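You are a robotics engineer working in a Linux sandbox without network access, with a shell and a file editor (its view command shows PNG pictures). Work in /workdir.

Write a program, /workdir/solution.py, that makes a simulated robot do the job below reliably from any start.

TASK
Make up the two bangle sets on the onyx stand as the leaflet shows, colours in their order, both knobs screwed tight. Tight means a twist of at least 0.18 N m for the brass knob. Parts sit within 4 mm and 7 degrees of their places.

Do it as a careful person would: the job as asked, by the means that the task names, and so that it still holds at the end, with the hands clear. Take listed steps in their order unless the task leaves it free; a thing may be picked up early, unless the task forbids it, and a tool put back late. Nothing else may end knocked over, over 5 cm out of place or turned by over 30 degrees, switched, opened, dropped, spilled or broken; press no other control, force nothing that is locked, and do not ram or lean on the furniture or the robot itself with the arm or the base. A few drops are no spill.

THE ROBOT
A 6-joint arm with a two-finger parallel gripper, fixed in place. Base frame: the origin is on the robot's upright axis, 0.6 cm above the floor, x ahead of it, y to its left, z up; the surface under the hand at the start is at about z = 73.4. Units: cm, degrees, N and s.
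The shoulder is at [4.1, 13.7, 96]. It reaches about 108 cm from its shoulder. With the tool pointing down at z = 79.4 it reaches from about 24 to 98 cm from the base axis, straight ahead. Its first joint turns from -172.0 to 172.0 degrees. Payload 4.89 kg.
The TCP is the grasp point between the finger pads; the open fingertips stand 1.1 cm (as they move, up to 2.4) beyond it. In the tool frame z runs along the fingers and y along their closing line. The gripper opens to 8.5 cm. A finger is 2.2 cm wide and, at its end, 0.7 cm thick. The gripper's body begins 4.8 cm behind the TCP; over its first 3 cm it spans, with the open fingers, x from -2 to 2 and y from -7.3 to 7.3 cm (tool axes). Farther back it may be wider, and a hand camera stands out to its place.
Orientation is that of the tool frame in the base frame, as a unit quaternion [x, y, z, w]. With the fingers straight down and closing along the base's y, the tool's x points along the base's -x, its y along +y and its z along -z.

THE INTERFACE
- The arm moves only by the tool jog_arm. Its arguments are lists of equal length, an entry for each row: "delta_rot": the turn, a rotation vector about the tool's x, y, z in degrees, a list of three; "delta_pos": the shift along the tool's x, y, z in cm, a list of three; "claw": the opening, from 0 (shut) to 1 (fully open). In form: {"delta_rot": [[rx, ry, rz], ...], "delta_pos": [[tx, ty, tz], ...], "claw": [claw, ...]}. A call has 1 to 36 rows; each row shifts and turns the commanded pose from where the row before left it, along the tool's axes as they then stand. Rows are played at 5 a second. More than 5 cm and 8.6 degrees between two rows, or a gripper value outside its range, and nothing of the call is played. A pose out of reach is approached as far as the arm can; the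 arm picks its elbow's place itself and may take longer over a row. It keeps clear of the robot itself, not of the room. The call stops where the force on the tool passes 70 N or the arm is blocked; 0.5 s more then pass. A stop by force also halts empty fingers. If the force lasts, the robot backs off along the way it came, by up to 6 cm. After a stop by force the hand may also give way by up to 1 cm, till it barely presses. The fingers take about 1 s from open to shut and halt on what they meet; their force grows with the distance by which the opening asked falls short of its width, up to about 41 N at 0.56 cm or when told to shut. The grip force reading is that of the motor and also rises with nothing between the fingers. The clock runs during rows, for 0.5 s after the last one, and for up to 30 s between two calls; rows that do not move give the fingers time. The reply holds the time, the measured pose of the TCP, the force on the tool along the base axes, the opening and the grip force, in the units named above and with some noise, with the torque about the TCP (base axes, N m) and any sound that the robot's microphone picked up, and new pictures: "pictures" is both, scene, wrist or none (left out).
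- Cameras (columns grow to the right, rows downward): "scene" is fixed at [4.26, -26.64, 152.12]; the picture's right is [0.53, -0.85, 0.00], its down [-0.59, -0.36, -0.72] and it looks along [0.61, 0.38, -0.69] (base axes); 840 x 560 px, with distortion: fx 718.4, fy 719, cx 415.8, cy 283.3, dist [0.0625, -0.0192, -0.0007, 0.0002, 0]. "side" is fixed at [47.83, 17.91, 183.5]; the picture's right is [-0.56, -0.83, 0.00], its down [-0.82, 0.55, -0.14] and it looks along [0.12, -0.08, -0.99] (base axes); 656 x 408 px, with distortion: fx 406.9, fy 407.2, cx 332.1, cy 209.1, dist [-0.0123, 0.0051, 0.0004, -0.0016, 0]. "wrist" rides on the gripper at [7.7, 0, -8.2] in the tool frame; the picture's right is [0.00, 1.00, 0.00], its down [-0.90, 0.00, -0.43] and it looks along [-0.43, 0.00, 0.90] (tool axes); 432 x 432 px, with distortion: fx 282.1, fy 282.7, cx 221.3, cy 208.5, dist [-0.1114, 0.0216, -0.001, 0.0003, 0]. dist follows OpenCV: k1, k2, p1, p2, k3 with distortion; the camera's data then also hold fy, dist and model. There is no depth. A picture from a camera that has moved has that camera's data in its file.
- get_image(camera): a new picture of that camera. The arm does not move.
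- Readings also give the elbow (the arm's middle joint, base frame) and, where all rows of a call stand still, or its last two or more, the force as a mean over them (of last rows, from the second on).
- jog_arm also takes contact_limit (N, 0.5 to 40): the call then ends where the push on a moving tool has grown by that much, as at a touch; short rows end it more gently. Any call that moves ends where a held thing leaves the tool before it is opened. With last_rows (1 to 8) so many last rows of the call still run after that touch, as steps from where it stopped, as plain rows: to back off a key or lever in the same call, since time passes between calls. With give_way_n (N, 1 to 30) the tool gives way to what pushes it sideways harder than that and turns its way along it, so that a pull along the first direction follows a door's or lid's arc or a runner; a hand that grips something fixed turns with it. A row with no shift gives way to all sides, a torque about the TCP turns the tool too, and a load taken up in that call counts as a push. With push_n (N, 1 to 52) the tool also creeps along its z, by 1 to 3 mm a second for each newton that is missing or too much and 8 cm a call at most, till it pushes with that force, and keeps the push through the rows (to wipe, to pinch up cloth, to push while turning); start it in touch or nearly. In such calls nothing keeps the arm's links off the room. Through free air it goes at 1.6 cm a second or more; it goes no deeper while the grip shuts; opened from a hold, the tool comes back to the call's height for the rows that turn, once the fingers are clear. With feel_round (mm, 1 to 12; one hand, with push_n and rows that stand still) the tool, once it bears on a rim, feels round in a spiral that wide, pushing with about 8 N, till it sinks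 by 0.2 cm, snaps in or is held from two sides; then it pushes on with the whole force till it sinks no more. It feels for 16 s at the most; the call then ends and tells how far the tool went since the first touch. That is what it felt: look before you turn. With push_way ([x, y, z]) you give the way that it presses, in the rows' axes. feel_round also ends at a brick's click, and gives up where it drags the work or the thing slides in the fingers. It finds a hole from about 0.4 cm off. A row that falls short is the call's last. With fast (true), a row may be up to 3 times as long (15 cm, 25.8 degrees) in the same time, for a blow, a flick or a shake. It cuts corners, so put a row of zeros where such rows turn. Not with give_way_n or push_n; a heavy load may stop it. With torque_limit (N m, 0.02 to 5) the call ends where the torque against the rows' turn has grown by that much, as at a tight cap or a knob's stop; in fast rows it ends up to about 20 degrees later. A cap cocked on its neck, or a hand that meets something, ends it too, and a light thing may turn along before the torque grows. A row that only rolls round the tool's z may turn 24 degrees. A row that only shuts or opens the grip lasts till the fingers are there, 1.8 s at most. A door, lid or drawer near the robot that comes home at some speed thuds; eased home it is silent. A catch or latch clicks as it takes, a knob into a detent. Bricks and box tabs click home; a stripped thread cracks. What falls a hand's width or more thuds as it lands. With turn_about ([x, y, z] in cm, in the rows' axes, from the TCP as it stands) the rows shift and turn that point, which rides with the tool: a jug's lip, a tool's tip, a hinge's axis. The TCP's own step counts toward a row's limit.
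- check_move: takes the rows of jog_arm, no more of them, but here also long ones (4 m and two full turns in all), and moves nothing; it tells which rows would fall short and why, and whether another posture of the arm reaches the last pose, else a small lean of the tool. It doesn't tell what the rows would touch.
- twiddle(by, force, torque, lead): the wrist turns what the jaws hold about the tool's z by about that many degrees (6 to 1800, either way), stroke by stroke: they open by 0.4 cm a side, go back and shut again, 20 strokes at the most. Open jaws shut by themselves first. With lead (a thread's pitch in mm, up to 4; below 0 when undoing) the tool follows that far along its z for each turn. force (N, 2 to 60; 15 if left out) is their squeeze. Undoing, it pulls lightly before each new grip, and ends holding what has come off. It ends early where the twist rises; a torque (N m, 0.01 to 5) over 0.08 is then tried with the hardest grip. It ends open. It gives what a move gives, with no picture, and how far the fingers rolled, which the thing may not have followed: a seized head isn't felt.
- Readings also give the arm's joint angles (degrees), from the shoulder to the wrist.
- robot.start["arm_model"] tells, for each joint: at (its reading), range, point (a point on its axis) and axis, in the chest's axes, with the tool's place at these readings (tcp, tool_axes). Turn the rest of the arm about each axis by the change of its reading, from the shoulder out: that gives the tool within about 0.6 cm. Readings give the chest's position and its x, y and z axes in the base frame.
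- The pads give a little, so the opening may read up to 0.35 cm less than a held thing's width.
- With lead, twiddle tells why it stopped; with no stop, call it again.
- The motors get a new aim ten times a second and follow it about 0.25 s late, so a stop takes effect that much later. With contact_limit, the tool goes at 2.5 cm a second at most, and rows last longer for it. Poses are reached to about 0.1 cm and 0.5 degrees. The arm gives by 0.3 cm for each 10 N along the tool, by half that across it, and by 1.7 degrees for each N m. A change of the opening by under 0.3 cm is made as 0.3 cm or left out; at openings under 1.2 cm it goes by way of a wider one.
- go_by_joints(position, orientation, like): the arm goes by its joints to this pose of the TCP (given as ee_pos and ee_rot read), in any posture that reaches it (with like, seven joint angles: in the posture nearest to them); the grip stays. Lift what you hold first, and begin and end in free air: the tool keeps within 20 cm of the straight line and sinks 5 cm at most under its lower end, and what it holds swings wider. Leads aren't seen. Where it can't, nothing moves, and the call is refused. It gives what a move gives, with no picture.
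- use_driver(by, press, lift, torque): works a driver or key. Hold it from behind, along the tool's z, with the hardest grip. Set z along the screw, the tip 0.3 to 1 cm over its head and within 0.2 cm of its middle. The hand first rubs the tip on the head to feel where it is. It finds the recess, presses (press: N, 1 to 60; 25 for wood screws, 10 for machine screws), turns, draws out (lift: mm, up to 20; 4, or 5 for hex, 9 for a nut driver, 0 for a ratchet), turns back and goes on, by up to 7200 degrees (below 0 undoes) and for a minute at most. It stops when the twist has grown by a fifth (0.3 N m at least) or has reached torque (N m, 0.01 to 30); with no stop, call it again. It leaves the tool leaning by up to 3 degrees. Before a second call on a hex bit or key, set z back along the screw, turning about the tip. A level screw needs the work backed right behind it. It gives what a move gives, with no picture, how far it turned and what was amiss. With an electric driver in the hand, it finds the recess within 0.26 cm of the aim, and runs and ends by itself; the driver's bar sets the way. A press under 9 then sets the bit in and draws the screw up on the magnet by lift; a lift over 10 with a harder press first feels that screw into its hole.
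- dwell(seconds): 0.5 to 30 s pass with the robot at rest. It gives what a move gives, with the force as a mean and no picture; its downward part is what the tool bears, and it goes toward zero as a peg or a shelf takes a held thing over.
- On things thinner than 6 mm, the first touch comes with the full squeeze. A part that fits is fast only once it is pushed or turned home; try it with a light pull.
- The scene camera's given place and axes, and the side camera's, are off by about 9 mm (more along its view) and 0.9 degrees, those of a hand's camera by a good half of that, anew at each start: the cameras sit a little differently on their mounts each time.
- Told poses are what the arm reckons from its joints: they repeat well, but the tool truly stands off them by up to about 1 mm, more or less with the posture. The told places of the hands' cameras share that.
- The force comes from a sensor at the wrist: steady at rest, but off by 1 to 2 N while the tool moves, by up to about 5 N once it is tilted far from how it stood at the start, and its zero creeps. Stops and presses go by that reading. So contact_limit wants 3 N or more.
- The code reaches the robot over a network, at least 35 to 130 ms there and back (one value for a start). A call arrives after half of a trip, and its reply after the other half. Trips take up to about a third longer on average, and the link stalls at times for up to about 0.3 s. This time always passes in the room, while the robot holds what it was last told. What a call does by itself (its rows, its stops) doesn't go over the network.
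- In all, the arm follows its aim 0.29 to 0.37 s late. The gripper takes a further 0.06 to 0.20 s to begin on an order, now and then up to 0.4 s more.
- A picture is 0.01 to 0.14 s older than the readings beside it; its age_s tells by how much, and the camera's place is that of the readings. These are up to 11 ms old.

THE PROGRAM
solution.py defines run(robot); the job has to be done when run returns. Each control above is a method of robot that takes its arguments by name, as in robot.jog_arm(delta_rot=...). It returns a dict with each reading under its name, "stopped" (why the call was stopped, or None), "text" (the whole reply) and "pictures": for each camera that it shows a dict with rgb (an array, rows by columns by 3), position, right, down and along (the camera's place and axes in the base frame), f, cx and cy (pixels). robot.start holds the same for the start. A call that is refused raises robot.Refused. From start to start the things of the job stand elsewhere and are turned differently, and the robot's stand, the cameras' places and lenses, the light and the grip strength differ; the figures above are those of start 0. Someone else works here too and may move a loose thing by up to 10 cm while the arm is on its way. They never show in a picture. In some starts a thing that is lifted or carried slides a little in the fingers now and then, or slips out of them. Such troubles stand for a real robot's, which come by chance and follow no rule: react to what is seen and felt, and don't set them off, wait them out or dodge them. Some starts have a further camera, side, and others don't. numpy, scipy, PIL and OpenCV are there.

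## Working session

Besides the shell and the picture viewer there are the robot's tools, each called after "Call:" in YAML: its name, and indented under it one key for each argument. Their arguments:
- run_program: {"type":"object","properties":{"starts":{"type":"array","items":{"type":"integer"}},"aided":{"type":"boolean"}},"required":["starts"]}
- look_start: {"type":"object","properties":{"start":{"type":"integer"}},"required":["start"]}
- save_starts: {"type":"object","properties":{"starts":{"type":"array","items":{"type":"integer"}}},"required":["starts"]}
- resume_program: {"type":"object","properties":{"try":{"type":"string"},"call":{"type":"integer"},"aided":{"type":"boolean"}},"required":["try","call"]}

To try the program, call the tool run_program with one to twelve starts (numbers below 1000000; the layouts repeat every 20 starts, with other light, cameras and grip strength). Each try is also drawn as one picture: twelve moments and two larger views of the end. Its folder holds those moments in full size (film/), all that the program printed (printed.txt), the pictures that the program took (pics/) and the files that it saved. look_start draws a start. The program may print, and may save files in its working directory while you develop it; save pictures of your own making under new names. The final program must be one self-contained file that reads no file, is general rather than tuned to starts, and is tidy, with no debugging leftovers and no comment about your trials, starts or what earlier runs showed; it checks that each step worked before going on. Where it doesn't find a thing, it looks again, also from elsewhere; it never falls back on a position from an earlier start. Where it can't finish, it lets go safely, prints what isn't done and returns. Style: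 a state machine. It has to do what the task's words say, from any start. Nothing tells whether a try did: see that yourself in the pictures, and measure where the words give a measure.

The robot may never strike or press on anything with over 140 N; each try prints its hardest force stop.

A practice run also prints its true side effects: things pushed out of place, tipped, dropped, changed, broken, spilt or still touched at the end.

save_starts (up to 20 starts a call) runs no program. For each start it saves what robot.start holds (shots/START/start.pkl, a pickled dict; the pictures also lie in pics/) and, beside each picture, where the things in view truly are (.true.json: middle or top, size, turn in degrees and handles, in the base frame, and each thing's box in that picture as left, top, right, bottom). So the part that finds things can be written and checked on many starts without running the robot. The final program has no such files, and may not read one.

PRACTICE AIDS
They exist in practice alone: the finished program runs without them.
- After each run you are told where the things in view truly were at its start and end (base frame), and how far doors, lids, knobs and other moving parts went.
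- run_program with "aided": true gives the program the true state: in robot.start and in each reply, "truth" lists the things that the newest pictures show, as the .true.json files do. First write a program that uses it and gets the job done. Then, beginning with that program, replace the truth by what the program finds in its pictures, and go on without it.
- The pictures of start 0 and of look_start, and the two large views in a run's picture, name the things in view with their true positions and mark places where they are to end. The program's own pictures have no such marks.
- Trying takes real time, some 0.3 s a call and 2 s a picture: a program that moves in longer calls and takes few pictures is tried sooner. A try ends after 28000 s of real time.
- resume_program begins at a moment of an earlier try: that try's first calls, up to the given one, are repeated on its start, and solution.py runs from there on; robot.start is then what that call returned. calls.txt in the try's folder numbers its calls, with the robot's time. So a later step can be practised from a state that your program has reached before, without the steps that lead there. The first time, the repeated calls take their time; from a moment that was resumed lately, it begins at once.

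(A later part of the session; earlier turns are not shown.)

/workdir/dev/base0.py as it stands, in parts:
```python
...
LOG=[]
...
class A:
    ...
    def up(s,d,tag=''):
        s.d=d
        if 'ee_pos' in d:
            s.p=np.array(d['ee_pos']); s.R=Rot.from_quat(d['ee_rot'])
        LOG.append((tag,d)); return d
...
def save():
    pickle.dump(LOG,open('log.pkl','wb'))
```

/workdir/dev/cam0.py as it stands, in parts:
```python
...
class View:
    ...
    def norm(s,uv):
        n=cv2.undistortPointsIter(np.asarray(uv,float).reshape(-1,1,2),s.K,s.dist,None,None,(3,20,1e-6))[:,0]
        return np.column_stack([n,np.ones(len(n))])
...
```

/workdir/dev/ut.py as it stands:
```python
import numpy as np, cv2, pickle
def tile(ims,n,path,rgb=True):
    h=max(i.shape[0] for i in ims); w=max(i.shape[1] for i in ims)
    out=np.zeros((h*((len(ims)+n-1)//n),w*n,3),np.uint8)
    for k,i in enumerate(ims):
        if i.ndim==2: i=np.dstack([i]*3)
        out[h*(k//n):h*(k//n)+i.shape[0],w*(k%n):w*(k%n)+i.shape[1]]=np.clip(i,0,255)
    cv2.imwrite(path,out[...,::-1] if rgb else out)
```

```bash
cd /workdir; grep -vE '^  |89.8 ?\]' runs/006_start0/printed.txt | sed 's/: the force on the tool changed by as much as was ask.*//' | cut -c1-140 | head -88; cat runs/006_start0/calls.txt | sed -n 44,56p | cut -c1-250; cd dev; python3 -c "
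from ut import *
L=pickle.load(open('../runs/006_start0/log.pkl','rb'))
for t,d in L:
    if d['stopped'] and 'as much' not in d['stopped']: print(d['text'])
S=[(t,d['pictures']['wrist']['rgb']) for t,d in L[1:] if 'wrist' in d.get('pictures',{})]
g=[cv2.cvtColor(S[i][1],cv2.COLOR_RGB2GRAY).astype(np.float32)[:250] for i in range(3)]
print(cv2.phaseCorrelate(g[0],g[1]),cv2.phaseCorrelate(g[0],g[2]))
ims=[S[i][1] for i in [4,5,6,10]]
tile(ims,4,'../v/a.png')
"
```

```text
go  [70 10 95] err [0.06 0.01 0.02] [0.13 0.22 0.02] F [-0.2, 0.4, 0.3] gap 8.53   t 1.8
go  [70 10 95] err [-0.07 -0.01  0.  ] [-0.03 -0.34  0.02] F [-0.1, 0.0, -0.1] gap 8.53   t 2.7
go  [70 10 95] err [ 0.01  0.04 -0.08] [-0.46  0.04  0.02] F [-0.2, 0.6, 0.0] gap 8.53   t 3.6
go  [70 10 95] err [0.04 0.05 0.03] [0.03 0.34 0.02] F [-0.1, -0.2, 0.0] gap 8.53   t 4.5
go  [70 10 95] err [-0.04 -0.08  0.05] [ 0.33 -0.14  0.02] F [0.2, -0.4, -0.2] gap 8.53   t 5.4
go  [60 20 90] err [0.01 0.01 0.  ] [ 0.07 -0.47 -0.1 ] F [0.5, 0.3, 0.4] gap 8.53   t 6.9
go  [60 20 90] err [ 0.04  0.05 -0.02] [-0.22  0.13  0.02] F [0.2, 0.2, 0.2] gap 8.53   t 7.8
go  [60 20 90] err [-0.04 -0.01 -0.03] [-0.22  0.13 -0.1 ] F [0.3, 0.1, -0.1] gap 8.53   t 8.7
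go  [60 20 90] err [-0.03 -0.01 -0.02] [ 0.26  0.32 -0.1 ] F [0.6, 0.0, -0.1] gap 8.53   t 9.6
go  [60 20 90] err [0.04 0.04 0.06] [ 0.08 -0.35 -0.1 ] F [0.2, -0.5, -0.1] gap 8.53   t 10.4
pure shifts
[0.05, 0, 0] [-0.03  0.05 -0.06] [-0.14 -0.33  0.1 ] [6.8, 18.6, 0.0, 105.7, 124.6, 89.9, 16.9]
[0.05, 0, 0] [ 0.01 -0.03 -0.06] [-0.14 -0.33  0.1 ] [6.8, 18.4, 0.0, 105.9, 124.7, 89.9, 16.9]
[0.05, 0, 0] [ 0.09  0.04 -0.07] [-0.14 -0.33  0.1 ] [6.9, 18.4, 0.0, 105.9, 124.7, 89.9, 17.0]
[0.05, 0, 0] [ 0.09  0.04 -0.07] [-0.14 -0.33  0.1 ] [6.9, 18.4, 0.0, 105.9, 124.7, 89.9, 17.0]
[-0.05, 0, 0] [ 0.09  0.04 -0.07] [-0.14 -0.33  0.1 ] [6.9, 18.4, 0.0, 105.9, 124.7, 89.9, 17.0]
[-0.05, 0, 0] [ 0.02 -0.04 -0.06] [-0.14 -0.33  0.1 ] [6.8, 18.4, 0.0, 105.9, 124.7, 89.9, 16.9]
[-0.05, 0, 0] [ 0.02 -0.03 -0.06] [-0.14 -0.33  0.1 ] [6.8, 18.4, 0.0, 105.9, 124.7, 89.9, 16.9]
[-0.05, 0, 0] [-0.01  0.03 -0.06] [-0.14 -0.33  0.1 ] [6.9, 18.6, 0.0, 105.7, 124.6, 89.9, 16.9]
[0, 0.05, 0] [-0.02  0.03 -0.06] [-0.14 -0.33  0.1 ] [6.8, 18.6, 0.0, 105.7, 124.6, 89.9, 16.9]
[0, 0.05, 0] [-0.02  0.03 -0.06] [-0.14 -0.33  0.1 ] [6.8, 18.6, 0.0, 105.7, 124.6, 89.9, 16.9]
[0, 0.05, 0] [-0.06  0.17 -0.06] [-0.14 -0.33  0.1 ] [7.0, 18.6, 0.0, 105.6, 124.6, 89.9, 17.0]
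[0, 0.05, 0] [-0.06  0.17 -0.06] [-0.14 -0.33  0.1 ] [7.0, 18.6, 0.0, 105.6, 124.6, 89.9, 17.0]
[0, -0.05, 0] [-0.06  0.17 -0.06] [-0.14 -0.33  0.1 ] [7.0, 18.6, 0.0, 105.6, 124.6, 89.9, 17.0]
[0, -0.05, 0] [-0.06  0.17 -0.06] [-0.14 -0.33  0.1 ] [7.0, 18.6, 0.0, 105.6, 124.6, 89.9, 17.0]
[0, -0.05, 0] [-0.04  0.05 -0.04] [-0.14 -0.33  0.1 ] [6.8, 18.5, 0.0, 105.7, 124.6, 89.9, 16.9]
[0, -0.05, 0] [-0.03  0.06 -0.04] [-0.14 -0.33  0.1 ] [6.9, 18.6, 0.0, 105.7, 124.6, 89.9, 16.9]
[0, 0, 0.2] [-0.06  0.03  0.15] [-0.14 -0.33  0.1 ] [6.8, 18.7, 0.0, 105.9, 124.9, 89.9, 16.9]
[0, 0, 0.2] [-0.05  0.05  0.37] [-0.14 -0.33  0.1 ] [6.8, 18.9, 0.0, 106.0, 125.2, 89.9, 16.9]
[0, 0, 0.2] [-0.04  0.04  0.56] [-0.14 -0.33  0.1 ] [6.8, 19.1, 0.0, 106.1, 125.5, 89.9, 16.9]
[0, 0, 0.2] [-0.05  0.04  0.79] [-0.14 -0.33  0.1 ] [6.8, 19.2, 0.0, 106.2, 125.8, 89.9, 16.9]
[0, 0, 1] [-0.06  0.05  1.77] [-0.14 -0.33  0.1 ] [6.8, 20.1, 0.0, 106.8, 127.2, 89.9, 16.9]
[0, 0, 1] [-0.05  0.03  2.78] [-0.14 -0.33  0.1 ] [6.8, 20.9, 0.0, 107.4, 128.7, 89.9, 16.9]
[0, 0, 1] [-0.05  0.05  3.76] [-0.14 -0.33  0.1 ] [6.8, 21.8, 0.0, 107.9, 130.1, 89.9, 16.9]
[0, 0, -1] [-0.02  0.04  2.77] [-0.14 -0.33  0.1 ] [6.8, 20.9, 0.0, 107.5, 128.7, 89.9, 16.9]
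[0, 0, -1] [-0.04  0.05  1.83] [-0.14 -0.33  0.1 ] [6.8, 20.1, 0.0, 106.9, 127.3, 89.9, 16.9]
[0, 0, 1] [-0.05  0.02  2.77] [-0.14 -0.33  0.1 ] [6.8, 20.9, 0.0, 107.4, 128.7, 89.9, 16.9]
[0, 0, 1] [-0.06  0.04  3.75] [-0.14 -0.33  0.1 ] [6.8, 21.8, 0.0, 107.9, 130.1, 89.9, 16.9]
[0, 0, 0] [-0.05  0.04  3.73] [-0.14 -0.33  0.1 ] [6.8, 21.8, 0.0, 108.0, 130.1, 89.9, 16.9]
[0, 0, 0] [-0.05  0.04  3.74] [-0.14 -0.33  0.1 ] [6.8, 21.8, 0.0, 108.0, 130.1, 89.9, 16.9]
go settle [65 10 92] err [ 0.03  0.01 -0.05] [0.01 0.11 0.48] F [0.1, 0.2, -0.1] gap 8.53   t 37.8
grip 8.5 8.53 0.1 [0.1, 0.3, -0.1] [-0.03, 0.01, 0.0] [65.03, 10.02, 91.94]   t 38.8
go  [87.4 25.8 90. ] err [ 0.1  -0.04 -0.03] [-0.22  0.13 -0.1 ] F [-0.4, 0.0, 0.2] gap 8.53   t 40.7
go  [87.4 25.8 81.8] err [-0.08  0.07  0.05] [ 0.37  0.31 -0.1 ] F [0.3, 0.2, -0.1] gap 8.53   t 41.8
go  [87.4 25.8 81.8] err [ 0.07  0.04 -0.02] [ 0.07 -0.47 -0.1 ] F [0.3, 0.0, 0.2] gap 8.53   t 42.7
grip 0 4.81 39.3 [0.7, 0.2, 0.4] [-0.01, 0.04, 0.01] [87.46, 25.77, 81.77]   t 45.0
go  [87.4 25.8 96. ] err [ 0.01  0.03 -0.01] [-0.23  0.02  0.36] F [-0.1, 0.0, 0.0] gap 3.6 stopped in row 3: the held thing left the tool; 
go  [70.7  12.33 95.2 ] err [-0.01  0.   -0.05] [-0.01 -0.11  0.02] F [0.4, 0.1, 0.0] gap 0.0   t 48.4
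go  [70.7  12.33 95.2 ] err [0.01 0.   0.1 ] [-0.02 -0.23  0.13] F [0.3, -0.1, -0.2] gap 0.0   t 49.4
go  [70.7  12.33 83.8 ] err [0.05 0.   4.82] [0.12 0.1  0.13] F [0.4, -0.2, 0.5] gap 0.0 stopped in row 16
grip 7 7.08 0.1 [0.3, -0.3, 0.4] [0.03, 0.05, 0.01] [70.74, 12.32, 88.62]   t 55.1
go  [70.7  12.33 92.  ] err [ 0.   -0.01 -0.04] [0.12 0.1  0.13] F [0.0, 0.0, -0.5] gap 7.08   t 56.0
go  [83.6 14.7 92. ] err [ 0.   -0.05  0.01] [-0.33  0.14 -0.44] F [0.1, -0.2, -0.3] gap 4.96   t 57.3
go  [83.6 14.7 80. ] err [-0.02  0.04  0.05] [-0.03 -0.34  0.13] F [-0.1, -0.3, -0.1] gap 4.96   t 58.6
go  [83.6 14.7 80. ] err [ 0.05 -0.09 -0.07] [0.01 0.11 0.02] F [-0.4, 0.2, 0.1] gap 4.96   t 59.5
go  [83.6 14.7 76.4] err [-0.01  0.05  0.04] [0.02 0.23 0.13] F [-0.2, 0.5, 0.7] gap 4.96   t 60.4
go  [83.6 14.7 76.4] err [-0.03  0.04  0.01] [ 0.21 -0.25  0.02] F [0.2, 0.0, 0.5] gap 4.96   t 61.3
grip 0 2.99 40.2 [0.2, 0.1, 0.3] [-0.01, 0.02, 0.02] [83.57, 14.74, 76.42]   t 62.9
go  [83.6 14.7 91. ] err [ 0.03 -0.02 -0.03] [0.   0.   0.02] F [0.0, 0.0, -1.8] gap 2.99   t 64.5
go  [70.7  12.33 91.  ] err [-0.03  0.05 -0.01] [ 0.1  -0.12  0.02] F [0.7, 0.0, -0.8] gap 2.99   t 65.8
(0.5, 0)
go  [71.2  12.33 88.  ] err [ 0.05 -0.02  1.22] [-0.2   0.36 -0.44] F [0.0, 0.2, 0.7] gap 2.99 stopped in row 6
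(0.3, 0)
go  [71.   12.33 88.  ] err [ 0.   -0.05  1.23] [ 0.1  -0.12  0.02] F [0.4, -0.2, 0.1] gap 2.99 stopped in row 6
(0.2, 0)
go  [70.9  12.33 88.  ] err [-0.08  0.04  1.06] [ 0.11 -0.01  0.02] F [-0.1, 1.2, -0.6] gap 2.99 stopped in row 6
(0.1, 0)
go  [70.8  12.33 88.  ] err [-0.07  0.05  0.77] [ 0.11 -0.01  0.13] F [-0.1, 1.1, -0.1] gap 2.99 stopped in row 7
(-0.1, 0)
go  [70.6  12.33 88.  ] err [-0.01  0.12  0.79] [-0.08  0.35  0.13] F [2.3, 3.6, -6.8] gap 2.99 stopped in row 7
(-0.2, 0)
go  [70.5  12.33 88.  ] err [-0.07  0.11  0.92] [-0.11  0.01  0.13] F [0.1, 3.0, -1.7] gap 2.99 stopped in row 7
(-0.3, 0)
go  [70.4  12.33 88.  ] err [0.03 0.03 1.03] [ 0.56 -0.16  0.02] F [-0.1, 0.7, 0.1] gap 2.99 stopped in row 7
(0, 0.3)
go  [70.7  12.63 88.  ] err [0.03 0.04 1.22] [-0.23  0.02  0.02] F [0.0, 0.3, 0.5] gap 2.99 stopped in row 5
(0, 0.2)
go  [70.7  12.53 88.  ] err [-0.06 -0.04  1.13] [-0.22  0.13  0.02] F [-0.6, 0.6, 0.0] gap 2.99 stopped in row 6
(0, 0.1)
go  [70.7  12.43 88.  ] err [-0.06 -0.03  1.15] [-0.21  0.25  0.02] F [-1.1, 0.1, -0.6] gap 2.99 stopped in row 6
(0, -0.1)
go  [70.7  12.23 88.  ] err [-0.01 -0.05  1.21] [-0.2   0.36  0.02] F [0.2, 0.5, 0.5] gap 2.99 stopped in row 6
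(0, -0.2)
go  [70.7  12.13 88.  ] err [-0.02  0.03  1.21] [ 0.22 -0.13  0.02] F [0.2, 0.2, 0.3] gap 2.99 stopped in row 6
(0, -0.3)
go  [70.7  12.03 88.  ] err [0.   0.   1.22] [0.24 0.09 0.13] F [0.2, 0.3, 0.4] gap 2.99 stopped in row 6
go  [70.7  12.33 88.  ] err [ 0.03 -0.01  1.22] [0.24 0.09 0.13] F [0.8, -0.1, 0.4] gap 2.99 stopped in row 6
time_s: 159.2
44 41.8 s jog_arm
45 42.7 s jog_arm
46 45.0 s jog_arm
47 46.5 s jog_arm
48 48.4 s jog_arm
49 49.4 s jog_arm
50 53.2 s jog_arm
51 55.1 s jog_arm
52 56.0 s jog_arm
53 57.3 s jog_arm
54 58.6 s jog_arm
55 59.5 s jog_arm
56 60.4 s jog_arm
time_s: 46.5
ee_pos: [87.41, 25.83, 95.99]
ee_rot: [0.084, 0.996, -0.002, 0.0]
force: [-0.1, 0.0, 0.0]
moment: [0.01, -0.02, -0.01]
finger_gap: 3.6
grip_force: 0.6
joint angles: [8.6, 55.9, 0.0, 33.5, 89.3, 90.2, 18.2]
elbow: [40.7, 5.99, 119.79]
joints allow a turn about the tool's z of: [150.0, -190.0]
chest position: [0.01, 0.0, 95.99]
chest axes: [[1.0, 0.0, 0.0], [0.0, 1.0, 0.0], [0.0, 0.0, 1.0]]
heard: thud
stopped in row 3: the held thing left the tool; the commanded pose is now the measured one
((0.5676501123355138, -0.19101826645446351), 1.039166298195168) ((0.943887369101958, -0.3979157284267103), 0.9547524224740488)
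```

View /workdir/v/a.png

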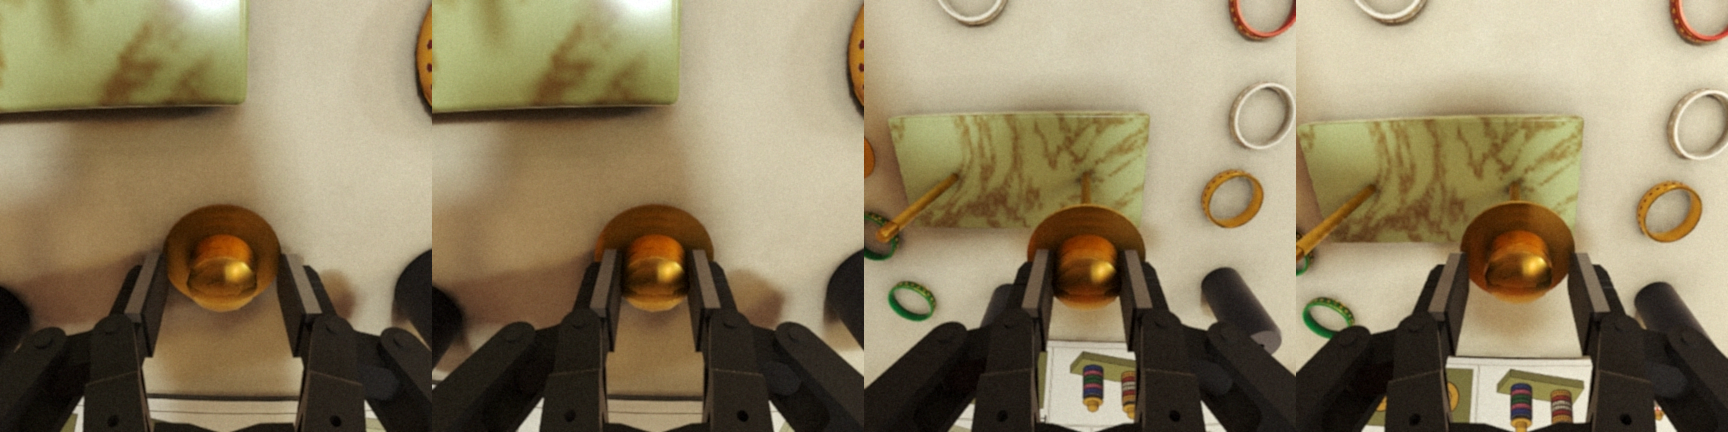

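```bash
cd /workdir; tail -12 runs/006_start0/calls.txt; cat > dev/e5.py <<'EOF'
def run(robot):
    a=A(robot)
    try:
        def snap(tag):
            d=robot.get_image(camera='wrist'); LOG.append((tag,dict(a.d,**d))); print([t for t in d['truth'] if 'knob' in t['name'] or 'stand' in t['name']])
        def short(d): print(' | '.join(l for l in d['text'].split('\n') if not l.startswith(('chest','elbow','joint'))))
        snap('a')
        for i in range(16):
            d=a.up(robot.twiddle(by=180,force=20,torque=0.25,lead=1.25)); short(d); snap('k_tw')
            if d['stopped']: break
        for i in range(2):
            d=a.up(robot.twiddle(by=180,force=20,torque=0.3+.1*i,lead=1.25)); short(d); snap('k_tw')
    finally: save()
EOF
cat dev/base0.py dev/e5.py > solution.py
```

```text
104 116.8 s jog_arm
105 116.9 s get_image
106 159.2 s twiddle
107 159.2 s get_image
108 203.1 s twiddle
109 203.2 s get_image
110 247.3 s twiddle
111 247.4 s get_image
112 291.5 s twiddle
113 291.5 s get_image
114 292.8 s jog_arm
115 292.9 s get_image
```

Call:
resume_program:
  try: "006_start0"
  call: 105
  aided: true

```text
start 0: the program ran to its end; ended at 402 s after 31 calls; force stops 0; side effects: none; picture: runs/007_start0/film.png
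truly, at the start (base frame, cm): onyx bangle stand middle [69.7, 6.7, 79.8], turned -100.0 degrees; velvet roll middle [87.4, 25.8, 78.0], turned -174.0 degrees; gold stone bangle middle [76.0, 26.1, 74.2], turned -94.0 degrees; red stone bangle middle [59.1, 28.8, 74.1], turned 146.0 degrees; white stone bangle middle [68.4, 28.8, 74.0], turned 5.0 degrees; white stone bangle middle [54.4, 6.3, 74.0], turned -113.0 degrees; red stone bangle middle [63.5, 47.1, 74.1], turned 155.0 degrees; gold stone bangle middle [74.7, 43.1, 74.2], turned 26.0 degrees; velvet roll middle [85.1, 0.9, 78.0], turned 98.0 degrees; blue stone bangle middle [74.0, -24.7, 74.2], turned 93.0 degrees; pink stone bangle middle [64.7, -20.1, 74.1], turned -112.0 degrees; green stone bangle middle [83.4, -11.7, 74.0], turned 138.0 degrees; green stone bangle middle [73.9, -12.0, 74.0], turned -91.0 degrees; pink stone bangle middle [83.1, -25.2, 74.1], turned -26.0 degrees; blue stone bangle middle [54.6, -15.2, 74.2], turned 77.0 degrees; brass knob middle [83.6, 14.7, 74.7], turned 46.0 degrees
truly, at the end (base frame, cm): onyx bangle stand middle [69.5, 6.7, 79.8], turned -99.0 degrees; velvet roll middle [87.2, 25.7, 78.0], turned -170.0 degrees; gold stone bangle middle [76.0, 26.1, 74.2], turned -94.0 degrees; red stone bangle middle [59.1, 28.8, 74.1], turned 146.0 degrees; white stone bangle middle [68.4, 28.8, 74.0], turned 5.0 degrees; white stone bangle middle [54.4, 6.3, 74.0], turned -113.0 degrees; red stone bangle middle [63.5, 47.1, 74.1], turned 155.0 degrees; gold stone bangle middle [74.7, 43.1, 74.2], turned 26.0 degrees; velvet roll middle [85.1, 0.9, 78.0], turned 98.0 degrees; blue stone bangle middle [74.0, -24.7, 74.2], turned 93.0 degrees; pink stone bangle middle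 [64.7, -20.1, 74.1], turned -112.0 degrees; green stone bangle middle [83.4, -11.7, 74.0], turned 138.0 degrees; green stone bangle middle [73.9, -12.0, 74.0], turned -91.0 degrees; pink stone bangle middle [83.1, -25.2, 74.1], turned -26.0 degrees; blue stone bangle middle [54.6, -15.2, 74.2], turned 77.0 degrees; brass knob middle [70.4, 12.4, 86.3], turned -90.0 degrees
9.8], 'size': [22.0, 10.5, 12.8], 'yaw': -99.0, 'tilt': 0, 'foot_top_z': [73.4, 86.2]}, {'name': 'brass knob', 'centre': [70.4, 12.4, 86.5], 'size': [5.6, 5.3, 2.6], 'yaw': -120.0, 'tilt': 0, 'foot_top_z': [85.2, 87.8]}]
time_s: 349.1 | ee_pos: [70.42, 12.69, 88.3] | ee_rot: [0.087, 0.995, -0.054, 0.001] | force: [0.1, 0.0, 0.0] | mean force: [-0.1, 0.02, 0.09] | moment: [0.01, 0.01, 0.0] | finger_gap: 4.47 | grip_force: 0.0 | fingers rolled: 180.0 | strokes: 3
[{'name': 'onyx bangle stand', 'centre': [69.5, 6.7, 79.8], 'size': [22.0, 10.5, 12.8], 'yaw': -99.0, 'tilt': 0, 'foot_top_z': [73.4, 86.2]}, {'name': 'brass knob', 'centre': [70.4, 12.4, 86.4], 'size': [5.6, 5.3, 2.6], 'yaw': 61.0, 'tilt': 0, 'foot_top_z': [85.1, 87.7]}]
time_s: 374.9 | ee_pos: [70.45, 12.71, 88.25] | ee_rot: [-0.168, 0.984, -0.055, -0.012] | force: [0.0, 0.3, 0.1] | mean force: [-0.05, 0.35, 0.07] | moment: [-0.04, -0.01, 0.01] | finger_gap: 4.47 | grip_force: 0.1 | fingers rolled: 141.0 | strokes: 4 | stopped: the twist at the wrist rose to the torque asked for
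[{'name': 'onyx bangle stand', 'centre': [69.5, 6.7, 79.8], 'size': [22.0, 10.5, 12.8], 'yaw': -99.0, 'tilt': 0, 'foot_top_z': [73.4, 86.2]}, {'name': 'brass knob', 'centre': [70.4, 12.4, 86.3], 'size': [5.6, 5.3, 2.6], 'yaw': -88.0, 'tilt': 0, 'foot_top_z': [85.0, 87.6]}]
time_s: 387.9 | ee_pos: [70.43, 12.69, 88.27] | ee_rot: [-0.119, 0.992, -0.051, -0.011] | force: [0.1, 0.0, 0.7] | mean force: [-0.25, -0.03, 0.49] | moment: [0.01, 0.0, 0.0] | finger_gap: 4.47 | grip_force: 0.0 | fingers rolled: 1.0 | strokes: 2 | stopped: the twist at the wrist rose to the torque asked for
[{'name': 'onyx bangle stand', 'centre': [69.5, 6.7, 79.8], 'size': [22.0, 10.5, 12.8], 'yaw': -99.0, 'tilt': 0, 'foot_top_z': [73.4, 86.2]}, {'name': 'brass knob', 'centre': [70.4, 12.4, 86.3], 'size': [5.6, 5.3, 2.6], 'yaw': -89.0, 'tilt': 0, 'foot_top_z': [85.0, 87.6]}]
time_s: 401.4 | ee_pos: [70.44, 12.69, 88.29] | ee_rot: [-0.086, 0.995, -0.049, -0.012] | force: [-0.1, 0.1, 0.3] | mean force: [-0.19, 0.06, 0.24] | moment: [-0.01, -0.01, 0.01] | finger_gap: 4.52 | grip_force: 0.1 | fingers rolled: 1.0 | strokes: 2 | stopped: the twist at the wrist rose to the torque asked for
[{'name': 'onyx bangle stand', 'centre': [69.5, 6.7, 79.8], 'size': [22.0, 10.5, 12.8], 'yaw': -99.0, 'tilt': 0, 'foot_top_z': [73.4, 86.2]}, {'name': 'brass knob', 'centre': [70.4, 12.4, 86.3], 'size': [5.6, 5.3, 2.6], 'yaw': -90.0, 'tilt': 0, 'foot_top_z': [85.0, 87.6]}]
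```

```bash
cd /workdir; python3 - <<'EOF'
import re
for l in open('runs/007_start0/printed.txt'):
    if l.startswith('['): print('    ',eval(l)[-1]['centre'],eval(l)[-1]['yaw'],eval(l)[-1]['tilt'],eval(l)[-1]['foot_top_z'], eval(l)[0]['centre'])
    else: print(re.sub(r'force.*grip_force: \S+','',l.strip())[:150],end='')
EOF
```

```text
     [70.7, 12.3, 87.5] 46.0 1 [86.2, 88.9] [69.5, 6.7, 79.8]
time_s: 135.3 | ee_pos: [70.67, 12.57, 89.22] | ee_rot: [0.087, 0.996, -0.001, -0.002] |  | fingers rolled: 180.0 | strokes: 3     [70.4, 12.4, 87.1] -131.0 0 [85.8, 88.4] [69.5, 6.7, 79.8]
time_s: 154.6 | ee_pos: [70.4, 12.5, 89.18] | ee_rot: [0.087, 0.996, -0.002, -0.001] |  | fingers rolled: 180.0 | strokes: 3     [70.4, 12.4, 87.0] 49.0 0 [85.7, 88.3] [69.5, 6.7, 79.8]
time_s: 173.9 | ee_pos: [70.41, 12.51, 89.11] | ee_rot: [0.083, 0.997, -0.005, -0.002] |  | fingers rolled: 180.0 | strokes: 3     [70.4, 12.4, 87.0] -130.0 0 [85.7, 88.3] [69.5, 6.7, 79.8]
time_s: 193.1 | ee_pos: [70.47, 12.5, 89.04] | ee_rot: [0.084, 0.996, -0.01, -0.002] |  | fingers rolled: 180.0 | strokes: 3     [70.4, 12.4, 86.9] 50.0 0 [85.6, 88.2] [69.5, 6.7, 79.8]
time_s: 212.4 | ee_pos: [70.4, 12.54, 88.98] | ee_rot: [0.085, 0.996, -0.019, 0.002] |  | fingers rolled: 180.0 | strokes: 3     [70.4, 12.4, 86.8] -130.0 0 [85.5, 88.1] [69.5, 6.7, 79.8]
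time_s: 231.8 | ee_pos: [70.43, 12.54, 88.89] | ee_rot: [0.088, 0.996, -0.025, 0.002] |  | fingers rolled: 180.0 | strokes: 3     [70.4, 12.4, 86.8] 51.0 0 [85.5, 88.1] [69.5, 6.7, 79.8]
time_s: 251.9 | ee_pos: [70.48, 12.56, 88.73] | ee_rot: [0.087, 0.996, -0.025, -0.002] |  | fingers rolled: 180.0 | strokes: 3     [70.4, 12.4, 86.7] -128.0 0 [85.4, 88.0] [69.5, 6.7, 79.8]
time_s: 272.4 | ee_pos: [70.42, 12.57, 88.67] | ee_rot: [0.091, 0.996, -0.026, -0.001] |  | fingers rolled: 180.0 | strokes: 3     [70.4, 12.4, 86.6] 53.0 0 [85.3, 87.9] [69.5, 6.7, 79.8]
time_s: 291.7 | ee_pos: [70.41, 12.58, 88.58] | ee_rot: [0.085, 0.996, -0.031, 0.002] |  | fingers rolled: 180.0 | strokes: 3     [70.4, 12.4, 86.6] -124.0 0 [85.3, 87.9] [69.5, 6.7, 79.8]
time_s: 311.0 | ee_pos: [70.4, 12.61, 88.53] | ee_rot: [0.085, 0.996, -0.039, -0.002] |  | fingers rolled: 180.0 | strokes: 3     [70.4, 12.4, 86.5] 57.0 0 [85.2, 87.8] [69.5, 6.7, 79.8]
time_s: 330.0 | ee_pos: [70.45, 12.66, 88.39] | ee_rot: [0.085, 0.995, -0.044, 0.002] |  | fingers rolled: 180.0 | strokes: 3     [70.4, 12.4, 86.5] -120.0 0 [85.2, 87.8] [69.5, 6.7, 79.8]
time_s: 349.1 | ee_pos: [70.42, 12.69, 88.3] | ee_rot: [0.087, 0.995, -0.054, 0.001] |  | fingers rolled: 180.0 | strokes: 3     [70.4, 12.4, 86.4] 61.0 0 [85.1, 87.7] [69.5, 6.7, 79.8]
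time_s: 374.9 | ee_pos: [70.45, 12.71, 88.25] | ee_rot: [-0.168, 0.984, -0.055, -0.012] |  | fingers rolled: 141.0 | strokes: 4 | stopped: the twist a     [70.4, 12.4, 86.3] -88.0 0 [85.0, 87.6] [69.5, 6.7, 79.8]
time_s: 387.9 | ee_pos: [70.43, 12.69, 88.27] | ee_rot: [-0.119, 0.992, -0.051, -0.011] |  | fingers rolled: 1.0 | strokes: 2 | stopped: the twist at      [70.4, 12.4, 86.3] -89.0 0 [85.0, 87.6] [69.5, 6.7, 79.8]
time_s: 401.4 | ee_pos: [70.44, 12.69, 88.29] | ee_rot: [-0.086, 0.995, -0.049, -0.012] |  | fingers rolled: 1.0 | strokes: 2 | stopped: the twist at      [70.4, 12.4, 86.3] -90.0 0 [85.0, 87.6] [69.5, 6.7, 79.8]
```

```bash
cd /workdir/dev
cat > p0_head.py <<'EOF'
"""Make up the two bangle sets on the onyx stand and screw both knobs tight.

Lengths are in cm, angles in degrees, and places in the robot's base frame.
"""
from dataclasses import dataclass

import cv2
import numpy as np
from scipy import ndimage
from scipy.optimize import least_squares
from scipy.spatial.transform import Rotation

UP = np.array([0.0, 0.0, 1.0])
EOF
cat > p1_arm.py <<'EOF'


# ---------------------------------------------------------------- geometry

def unit(vector):
    vector = np.asarray(vector, float)
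    return vector / np.maximum(np.linalg.norm(vector, axis=-1, keepdims=True), 1e-9)


def heading(degrees):
    """The level unit vector at that angle from the base's x."""
    return np.array([np.cos(np.radians(degrees)), np.sin(np.radians(degrees)), 0.0])


def bearing(vector):
    return np.degrees(np.arctan2(vector[1], vector[0]))


def wrap(degrees):
    return (degrees + 180.0) % 360.0 - 180.0


def at_height(point, z):
    return np.array([point[0], point[1], z])


def apart(first, second):
    """The distance between two points as seen from above."""
    return np.hypot(first[0] - second[0], first[1] - second[1])


def tipping(axis):
    """The shortest turn that takes the upright direction to this axis."""
    about = np.cross(UP, axis)
    angle = np.arctan2(np.linalg.norm(about), axis[2])
    return Rotation.from_rotvec(unit(about + [1e-8, 0, 0]) * angle)


def hand_turn(yaw, back=UP):
    """The tool's orientation with its wrist toward `back` and its camera looking along yaw."""
    return tipping(back) * Rotation.from_euler("z", yaw, degrees=True) * Rotation.from_quat([0, 1, 0, 0])


def leaning(toward, degrees):
    """The upright direction, tipped by so many degrees toward a bearing."""
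    return UP * np.cos(np.radians(degrees)) + heading(toward) * np.sin(np.radians(degrees))


def fingertip_reach(gap):
    """How far the fingertips stand beyond the TCP at an opening."""
    return np.interp(gap, [0, 2.6, 4.7, 5.8, 7.2, 8.5], [2.43, 2.41, 2.18, 1.95, 1.58, 1.12])


# --------------------------------------------------------------------- arm

class Setback(Exception):
    """A step did not work; the job looks again and retries it."""


class Arm:
    """Moves the tool between poses, and knows what it can reach."""

    FULL_OPENING = 8.5

    def __init__(self, robot):
        self.robot = robot
        self.opening = self.FULL_OPENING
        self.note(robot.start)
        self.aim_pos, self.aim_rot = self.pos, self.rot
        model = robot.start["arm_model"]
        point, across = np.array(model["point"]), np.array(model["axis"][1])
        self.shoulder = point[0] + robot.start["chest position"]
        self.upper_arm = np.linalg.norm(np.cross(point[3] - point[1], across))
        self.forearm = np.linalg.norm(np.cross(point[4] - point[3], across))
        self.wrist_offset = (point[6] - point[0]) @ across
        self.wrist_link = (point[5] - point[6]) @ model["axis"][5]
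        self.tool_length = (model["tcp"] - point[5]) @ model["axis"][6]
        self.roll_limit = model["range"][6][1] - 3.0

    def note(self, reply):
        self.reply = reply
        self.pos = np.array(reply["ee_pos"], float)
        self.rot = Rotation.from_quat(reply["ee_rot"])
        self.gap = reply["finger_gap"]

    def swing(self, pos, back=UP):
        """The first joint's angle at a pose, which is also the yaw with an unrolled wrist."""
        wrist = pos + self.tool_length * back - self.shoulder
        ratio = self.wrist_offset / max(np.hypot(wrist[0], wrist[1]), self.wrist_offset)
        return bearing(wrist) - np.degrees(np.arcsin(ratio))

    def yaw_and_back(self, pos, rot):
        """The arguments of hand_turn for a pose, with the yaw inside the wrist's range."""
        back = -rot.apply(UP)
        yaw = bearing(-(tipping(back).inv() * rot).apply([1, 0, 0]))
        swing = self.swing(pos, back)
        return swing + wrap(yaw - swing), back

    def links(self, pos, rot):
        """The line from the elbow to the back of the tool, or None for a pose out of reach."""
        back = -rot.apply(UP)
        across = heading(self.swing(pos, back) + 90)
        inward = unit(np.cross(back, across))
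        behind_tool = pos + self.tool_length * back
        outer_wrist = behind_tool + self.wrist_link * inward
        inner_wrist = outer_wrist - self.wrist_offset * across
        span = np.linalg.norm(inner_wrist - self.shoulder)
        rolled_too_far = rot.apply([1, 0, 0]) @ inward < np.cos(np.radians(self.roll_limit))
        if rolled_too_far or not 18 < span < self.upper_arm + self.forearm - 0.5:
            return None
        along = (span ** 2 + self.upper_arm ** 2 - self.forearm ** 2) / (2 * span)
        line = (inner_wrist - self.shoulder) / span
        elbow = self.shoulder + along * line + np.sqrt(self.upper_arm ** 2 - along ** 2) * np.cross(line, across)
        return np.array([elbow, inner_wrist, outer_wrist, behind_tool])

    def within_reach(self, pos, rot):
        """The place itself, or else the nearest one toward the robot that the arm reaches."""
        inward = heading(bearing(self.shoulder - pos))
        for pull in np.arange(0.0, 60.0, 0.5):
            if self.links(pos + pull * inward, rot) is not None:
                return pos + pull * inward
        return pos

    def _waypoints(self, pos, rot, step):
        yaw0, back0 = self.yaw_and_back(self.aim_pos, self.aim_rot)
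        yaw1, back1 = self.yaw_and_back(pos, rot)
        turn = abs(yaw1 - yaw0) + 1.5 * np.degrees(np.arccos(np.clip(back0 @ back1, -1, 1)))
        count = int(np.ceil(max(np.linalg.norm(pos - self.aim_pos) / step, turn / 8.0, 1)))
        return [(self.aim_pos + t * (pos - self.aim_pos),
                 hand_turn(yaw0 + t * (yaw1 - yaw0), unit(back0 + t * (back1 - back0))))
                for t in np.linspace(0, 1, count + 1)]

    def move(self, pos, rot=None, step=4.5, touch=None):
        """Go straight to a pose. Tells whether a push of `touch` newtons ended the move."""
        poses = self._waypoints(np.asarray(pos, float), self.aim_rot if rot is None else rot, step)
        limit = {} if touch is None else {"contact_limit": touch}
        for first in range(0, len(poses) - 1, 36):
            rows = list(zip(poses[first:first + 36], poses[first + 1:]))
            self.note(self.robot.jog_arm(
                delta_pos=[r0.inv().apply(p1 - p0).tolist() for (p0, r0), (p1, _) in rows],
                delta_rot=[(r0.inv() * r1).as_rotvec(degrees=True).tolist() for (_, r0), (_, r1) in rows],
                claw=[self.opening / self.FULL_OPENING] * len(rows), **limit))
            why = self.reply["stopped"]
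            if why and "as much as was asked" in why:
                line = unit(pos - self.aim_pos)
                self.aim_pos = self.aim_pos + line * ((self.pos - self.aim_pos) @ line)
                return True
            if why or np.linalg.norm(self.pos - rows[-1][1][0]) > 1.0:
                self.aim_pos, self.aim_rot = self.pos, self.rot
                raise Setback(why or "the arm fell short of its aim")
            self.aim_pos, self.aim_rot = rows[-1][1]
        return False

    def move_to_height(self, z, **options):
        return self.move(at_height(self.aim_pos, z), **options)

    def rise(self, z, step=4.5):
        """Go up to at least this height, drawing in where the reach ends."""
        while self.aim_pos[2] < z - 0.05:
            goal = at_height(self.aim_pos, z)
            if self.links(goal, self.aim_rot) is None:
                goal = self.within_reach(at_height(goal, min(z, self.aim_pos[2] + 6)), self.aim_rot)
            self.move(goal, step=step)

    def travel(self, pos, rot, clear_z, step=4.5):
        """Go to a pose by way of a height that clears the work."""
        self.rise(clear_z, step)
        self.move(self.within_reach(at_height(pos, max(pos[2], clear_z)), rot), rot, step)
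        if apart(self.aim_pos, pos) > 0.1 and pos[2] < clear_z:
            self.move(self.within_reach(at_height(pos, (pos[2] + clear_z) / 2), rot), step=step)
        if pos[2] < clear_z:
            self.move(self.within_reach(pos, rot), step=step)

    def set_opening(self, opening):
        """Work the fingers with the arm at rest."""
        self.opening = min(opening, self.FULL_OPENING)
        self.note(self.robot.jog_arm(delta_pos=[[0, 0, 0]], delta_rot=[[0, 0, 0]],
                                     claw=[self.opening / self.FULL_OPENING]))

    def picture(self, camera="wrist"):
        """A picture taken once the arm has come to rest."""
        self.note(self.robot.dwell(seconds=0.5))
        return self.robot.get_image(camera=camera)["pictures"][camera]

    def screw(self, degrees, torque, lead):
        """Turn what is between the fingers. Tells whether the twist reached the torque."""
        self.note(self.robot.twiddle(by=degrees, force=20, torque=torque, lead=lead))
        self.aim_pos, self.aim_rot, self.opening = self.pos, self.rot, self.gap
        return "torque asked" in (self.reply["stopped"] or "")
EOF
cat > rec.py <<'EOF'


import pickle as _pickle
class Rec:
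    def __init__(s, robot):
        s.r = robot; s.start = robot.start; s.Refused = robot.Refused; s.log = [('start', 'start', {}, robot.start)]; s.tag = ''
    def __getattr__(s, name):
        f = getattr(s.r, name)
        def call(**k):
            d = f(**k); s.log.append((s.tag, name, k, d)); return d
        return call
    def save(s):
        out = []
        for t, n, k, d in s.log:
            d = dict(d); d['pictures'] = {c: dict(p, rgb=cv2.imencode('.png', np.asarray(p['rgb']))[1]) for c, p in d.get('pictures', {}).items()}
            out.append((t, n, k, d))
        _pickle.dump(out, open('log.pkl', 'wb'))
EOF
cat > e6.py <<'EOF'
def run(robot):
    r=Rec(robot); a=Arm(r)
    try:
        tr=robot.start['truth']; st=[t for t in tr if 'stand' in t['name']][0]; T=st['foot_top_z'][0]; S=at_height(st['centre'],T)
        y0=a.swing(S); clear=T+19
        r.tag='first'; a.travel(S+30*UP-5*heading(y0),hand_turn(y0),clear); a.picture()
        r.tag='cal'
        for yaw,f,l,z in [(0,0,0,19),(75,0,0,19),(150,0,0,19),(-75,0,0,19),(-150,0,0,19),(0,0,7,19),(0,0,-7,19),(0,-7,0,22),(0,6,0,28)]:
            a.travel(S+z*UP+f*heading(y0)+l*heading(y0+90),hand_turn(y0+yaw),clear); a.picture()
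        r.tag='touch'; a.opening=0
        P=S+5.6*heading(st['yaw'])
        a.travel(P+17*UP,hand_turn(y0),clear); a.set_opening(0); print(a.move(P+14*UP,step=.2,touch=4),a.pos[2]-2.43-12.8-T); a.rise(clear); a.opening=8.5
        r.tag='survey'
        b0=bearing(S-a.shoulder)
        for db,rad in [(0,74),(20,74),(40,74),(40,54),(20,54),(0,50),(-20,54),(-40,54),(-40,74),(-20,74)]:
            p=at_height(a.shoulder+rad*heading(b0+db),T+32)
            a.travel(p,hand_turn(b0+db),clear); a.picture(); print(np.round(a.pos-a.aim_pos,2),np.round((a.rot*a.aim_rot.inv()).as_rotvec(degrees=True),2),np.round(a.links(a.pos,a.rot)[0],1),a.reply['elbow'])
        for t in sorted(tr,key=lambda t:bearing(t['centre'])):
            if 'stand' in t['name']: continue
            r.tag='hover '+repr((t['name'],t['centre']))
            p=at_height(t['centre'],T+(13.5 if 'roll' in t['name'] else 12))
            a.travel(p,hand_turn(a.swing(p)),T+16); a.picture()
        a.rise(clear)
    finally: r.save()
EOF
cat p0_head.py p1_arm.py rec.py e6.py > ../solution.py; df -h /workdir | tail -1
```

```text
/dev/vda        252G  1.6G   80G   2% /
```

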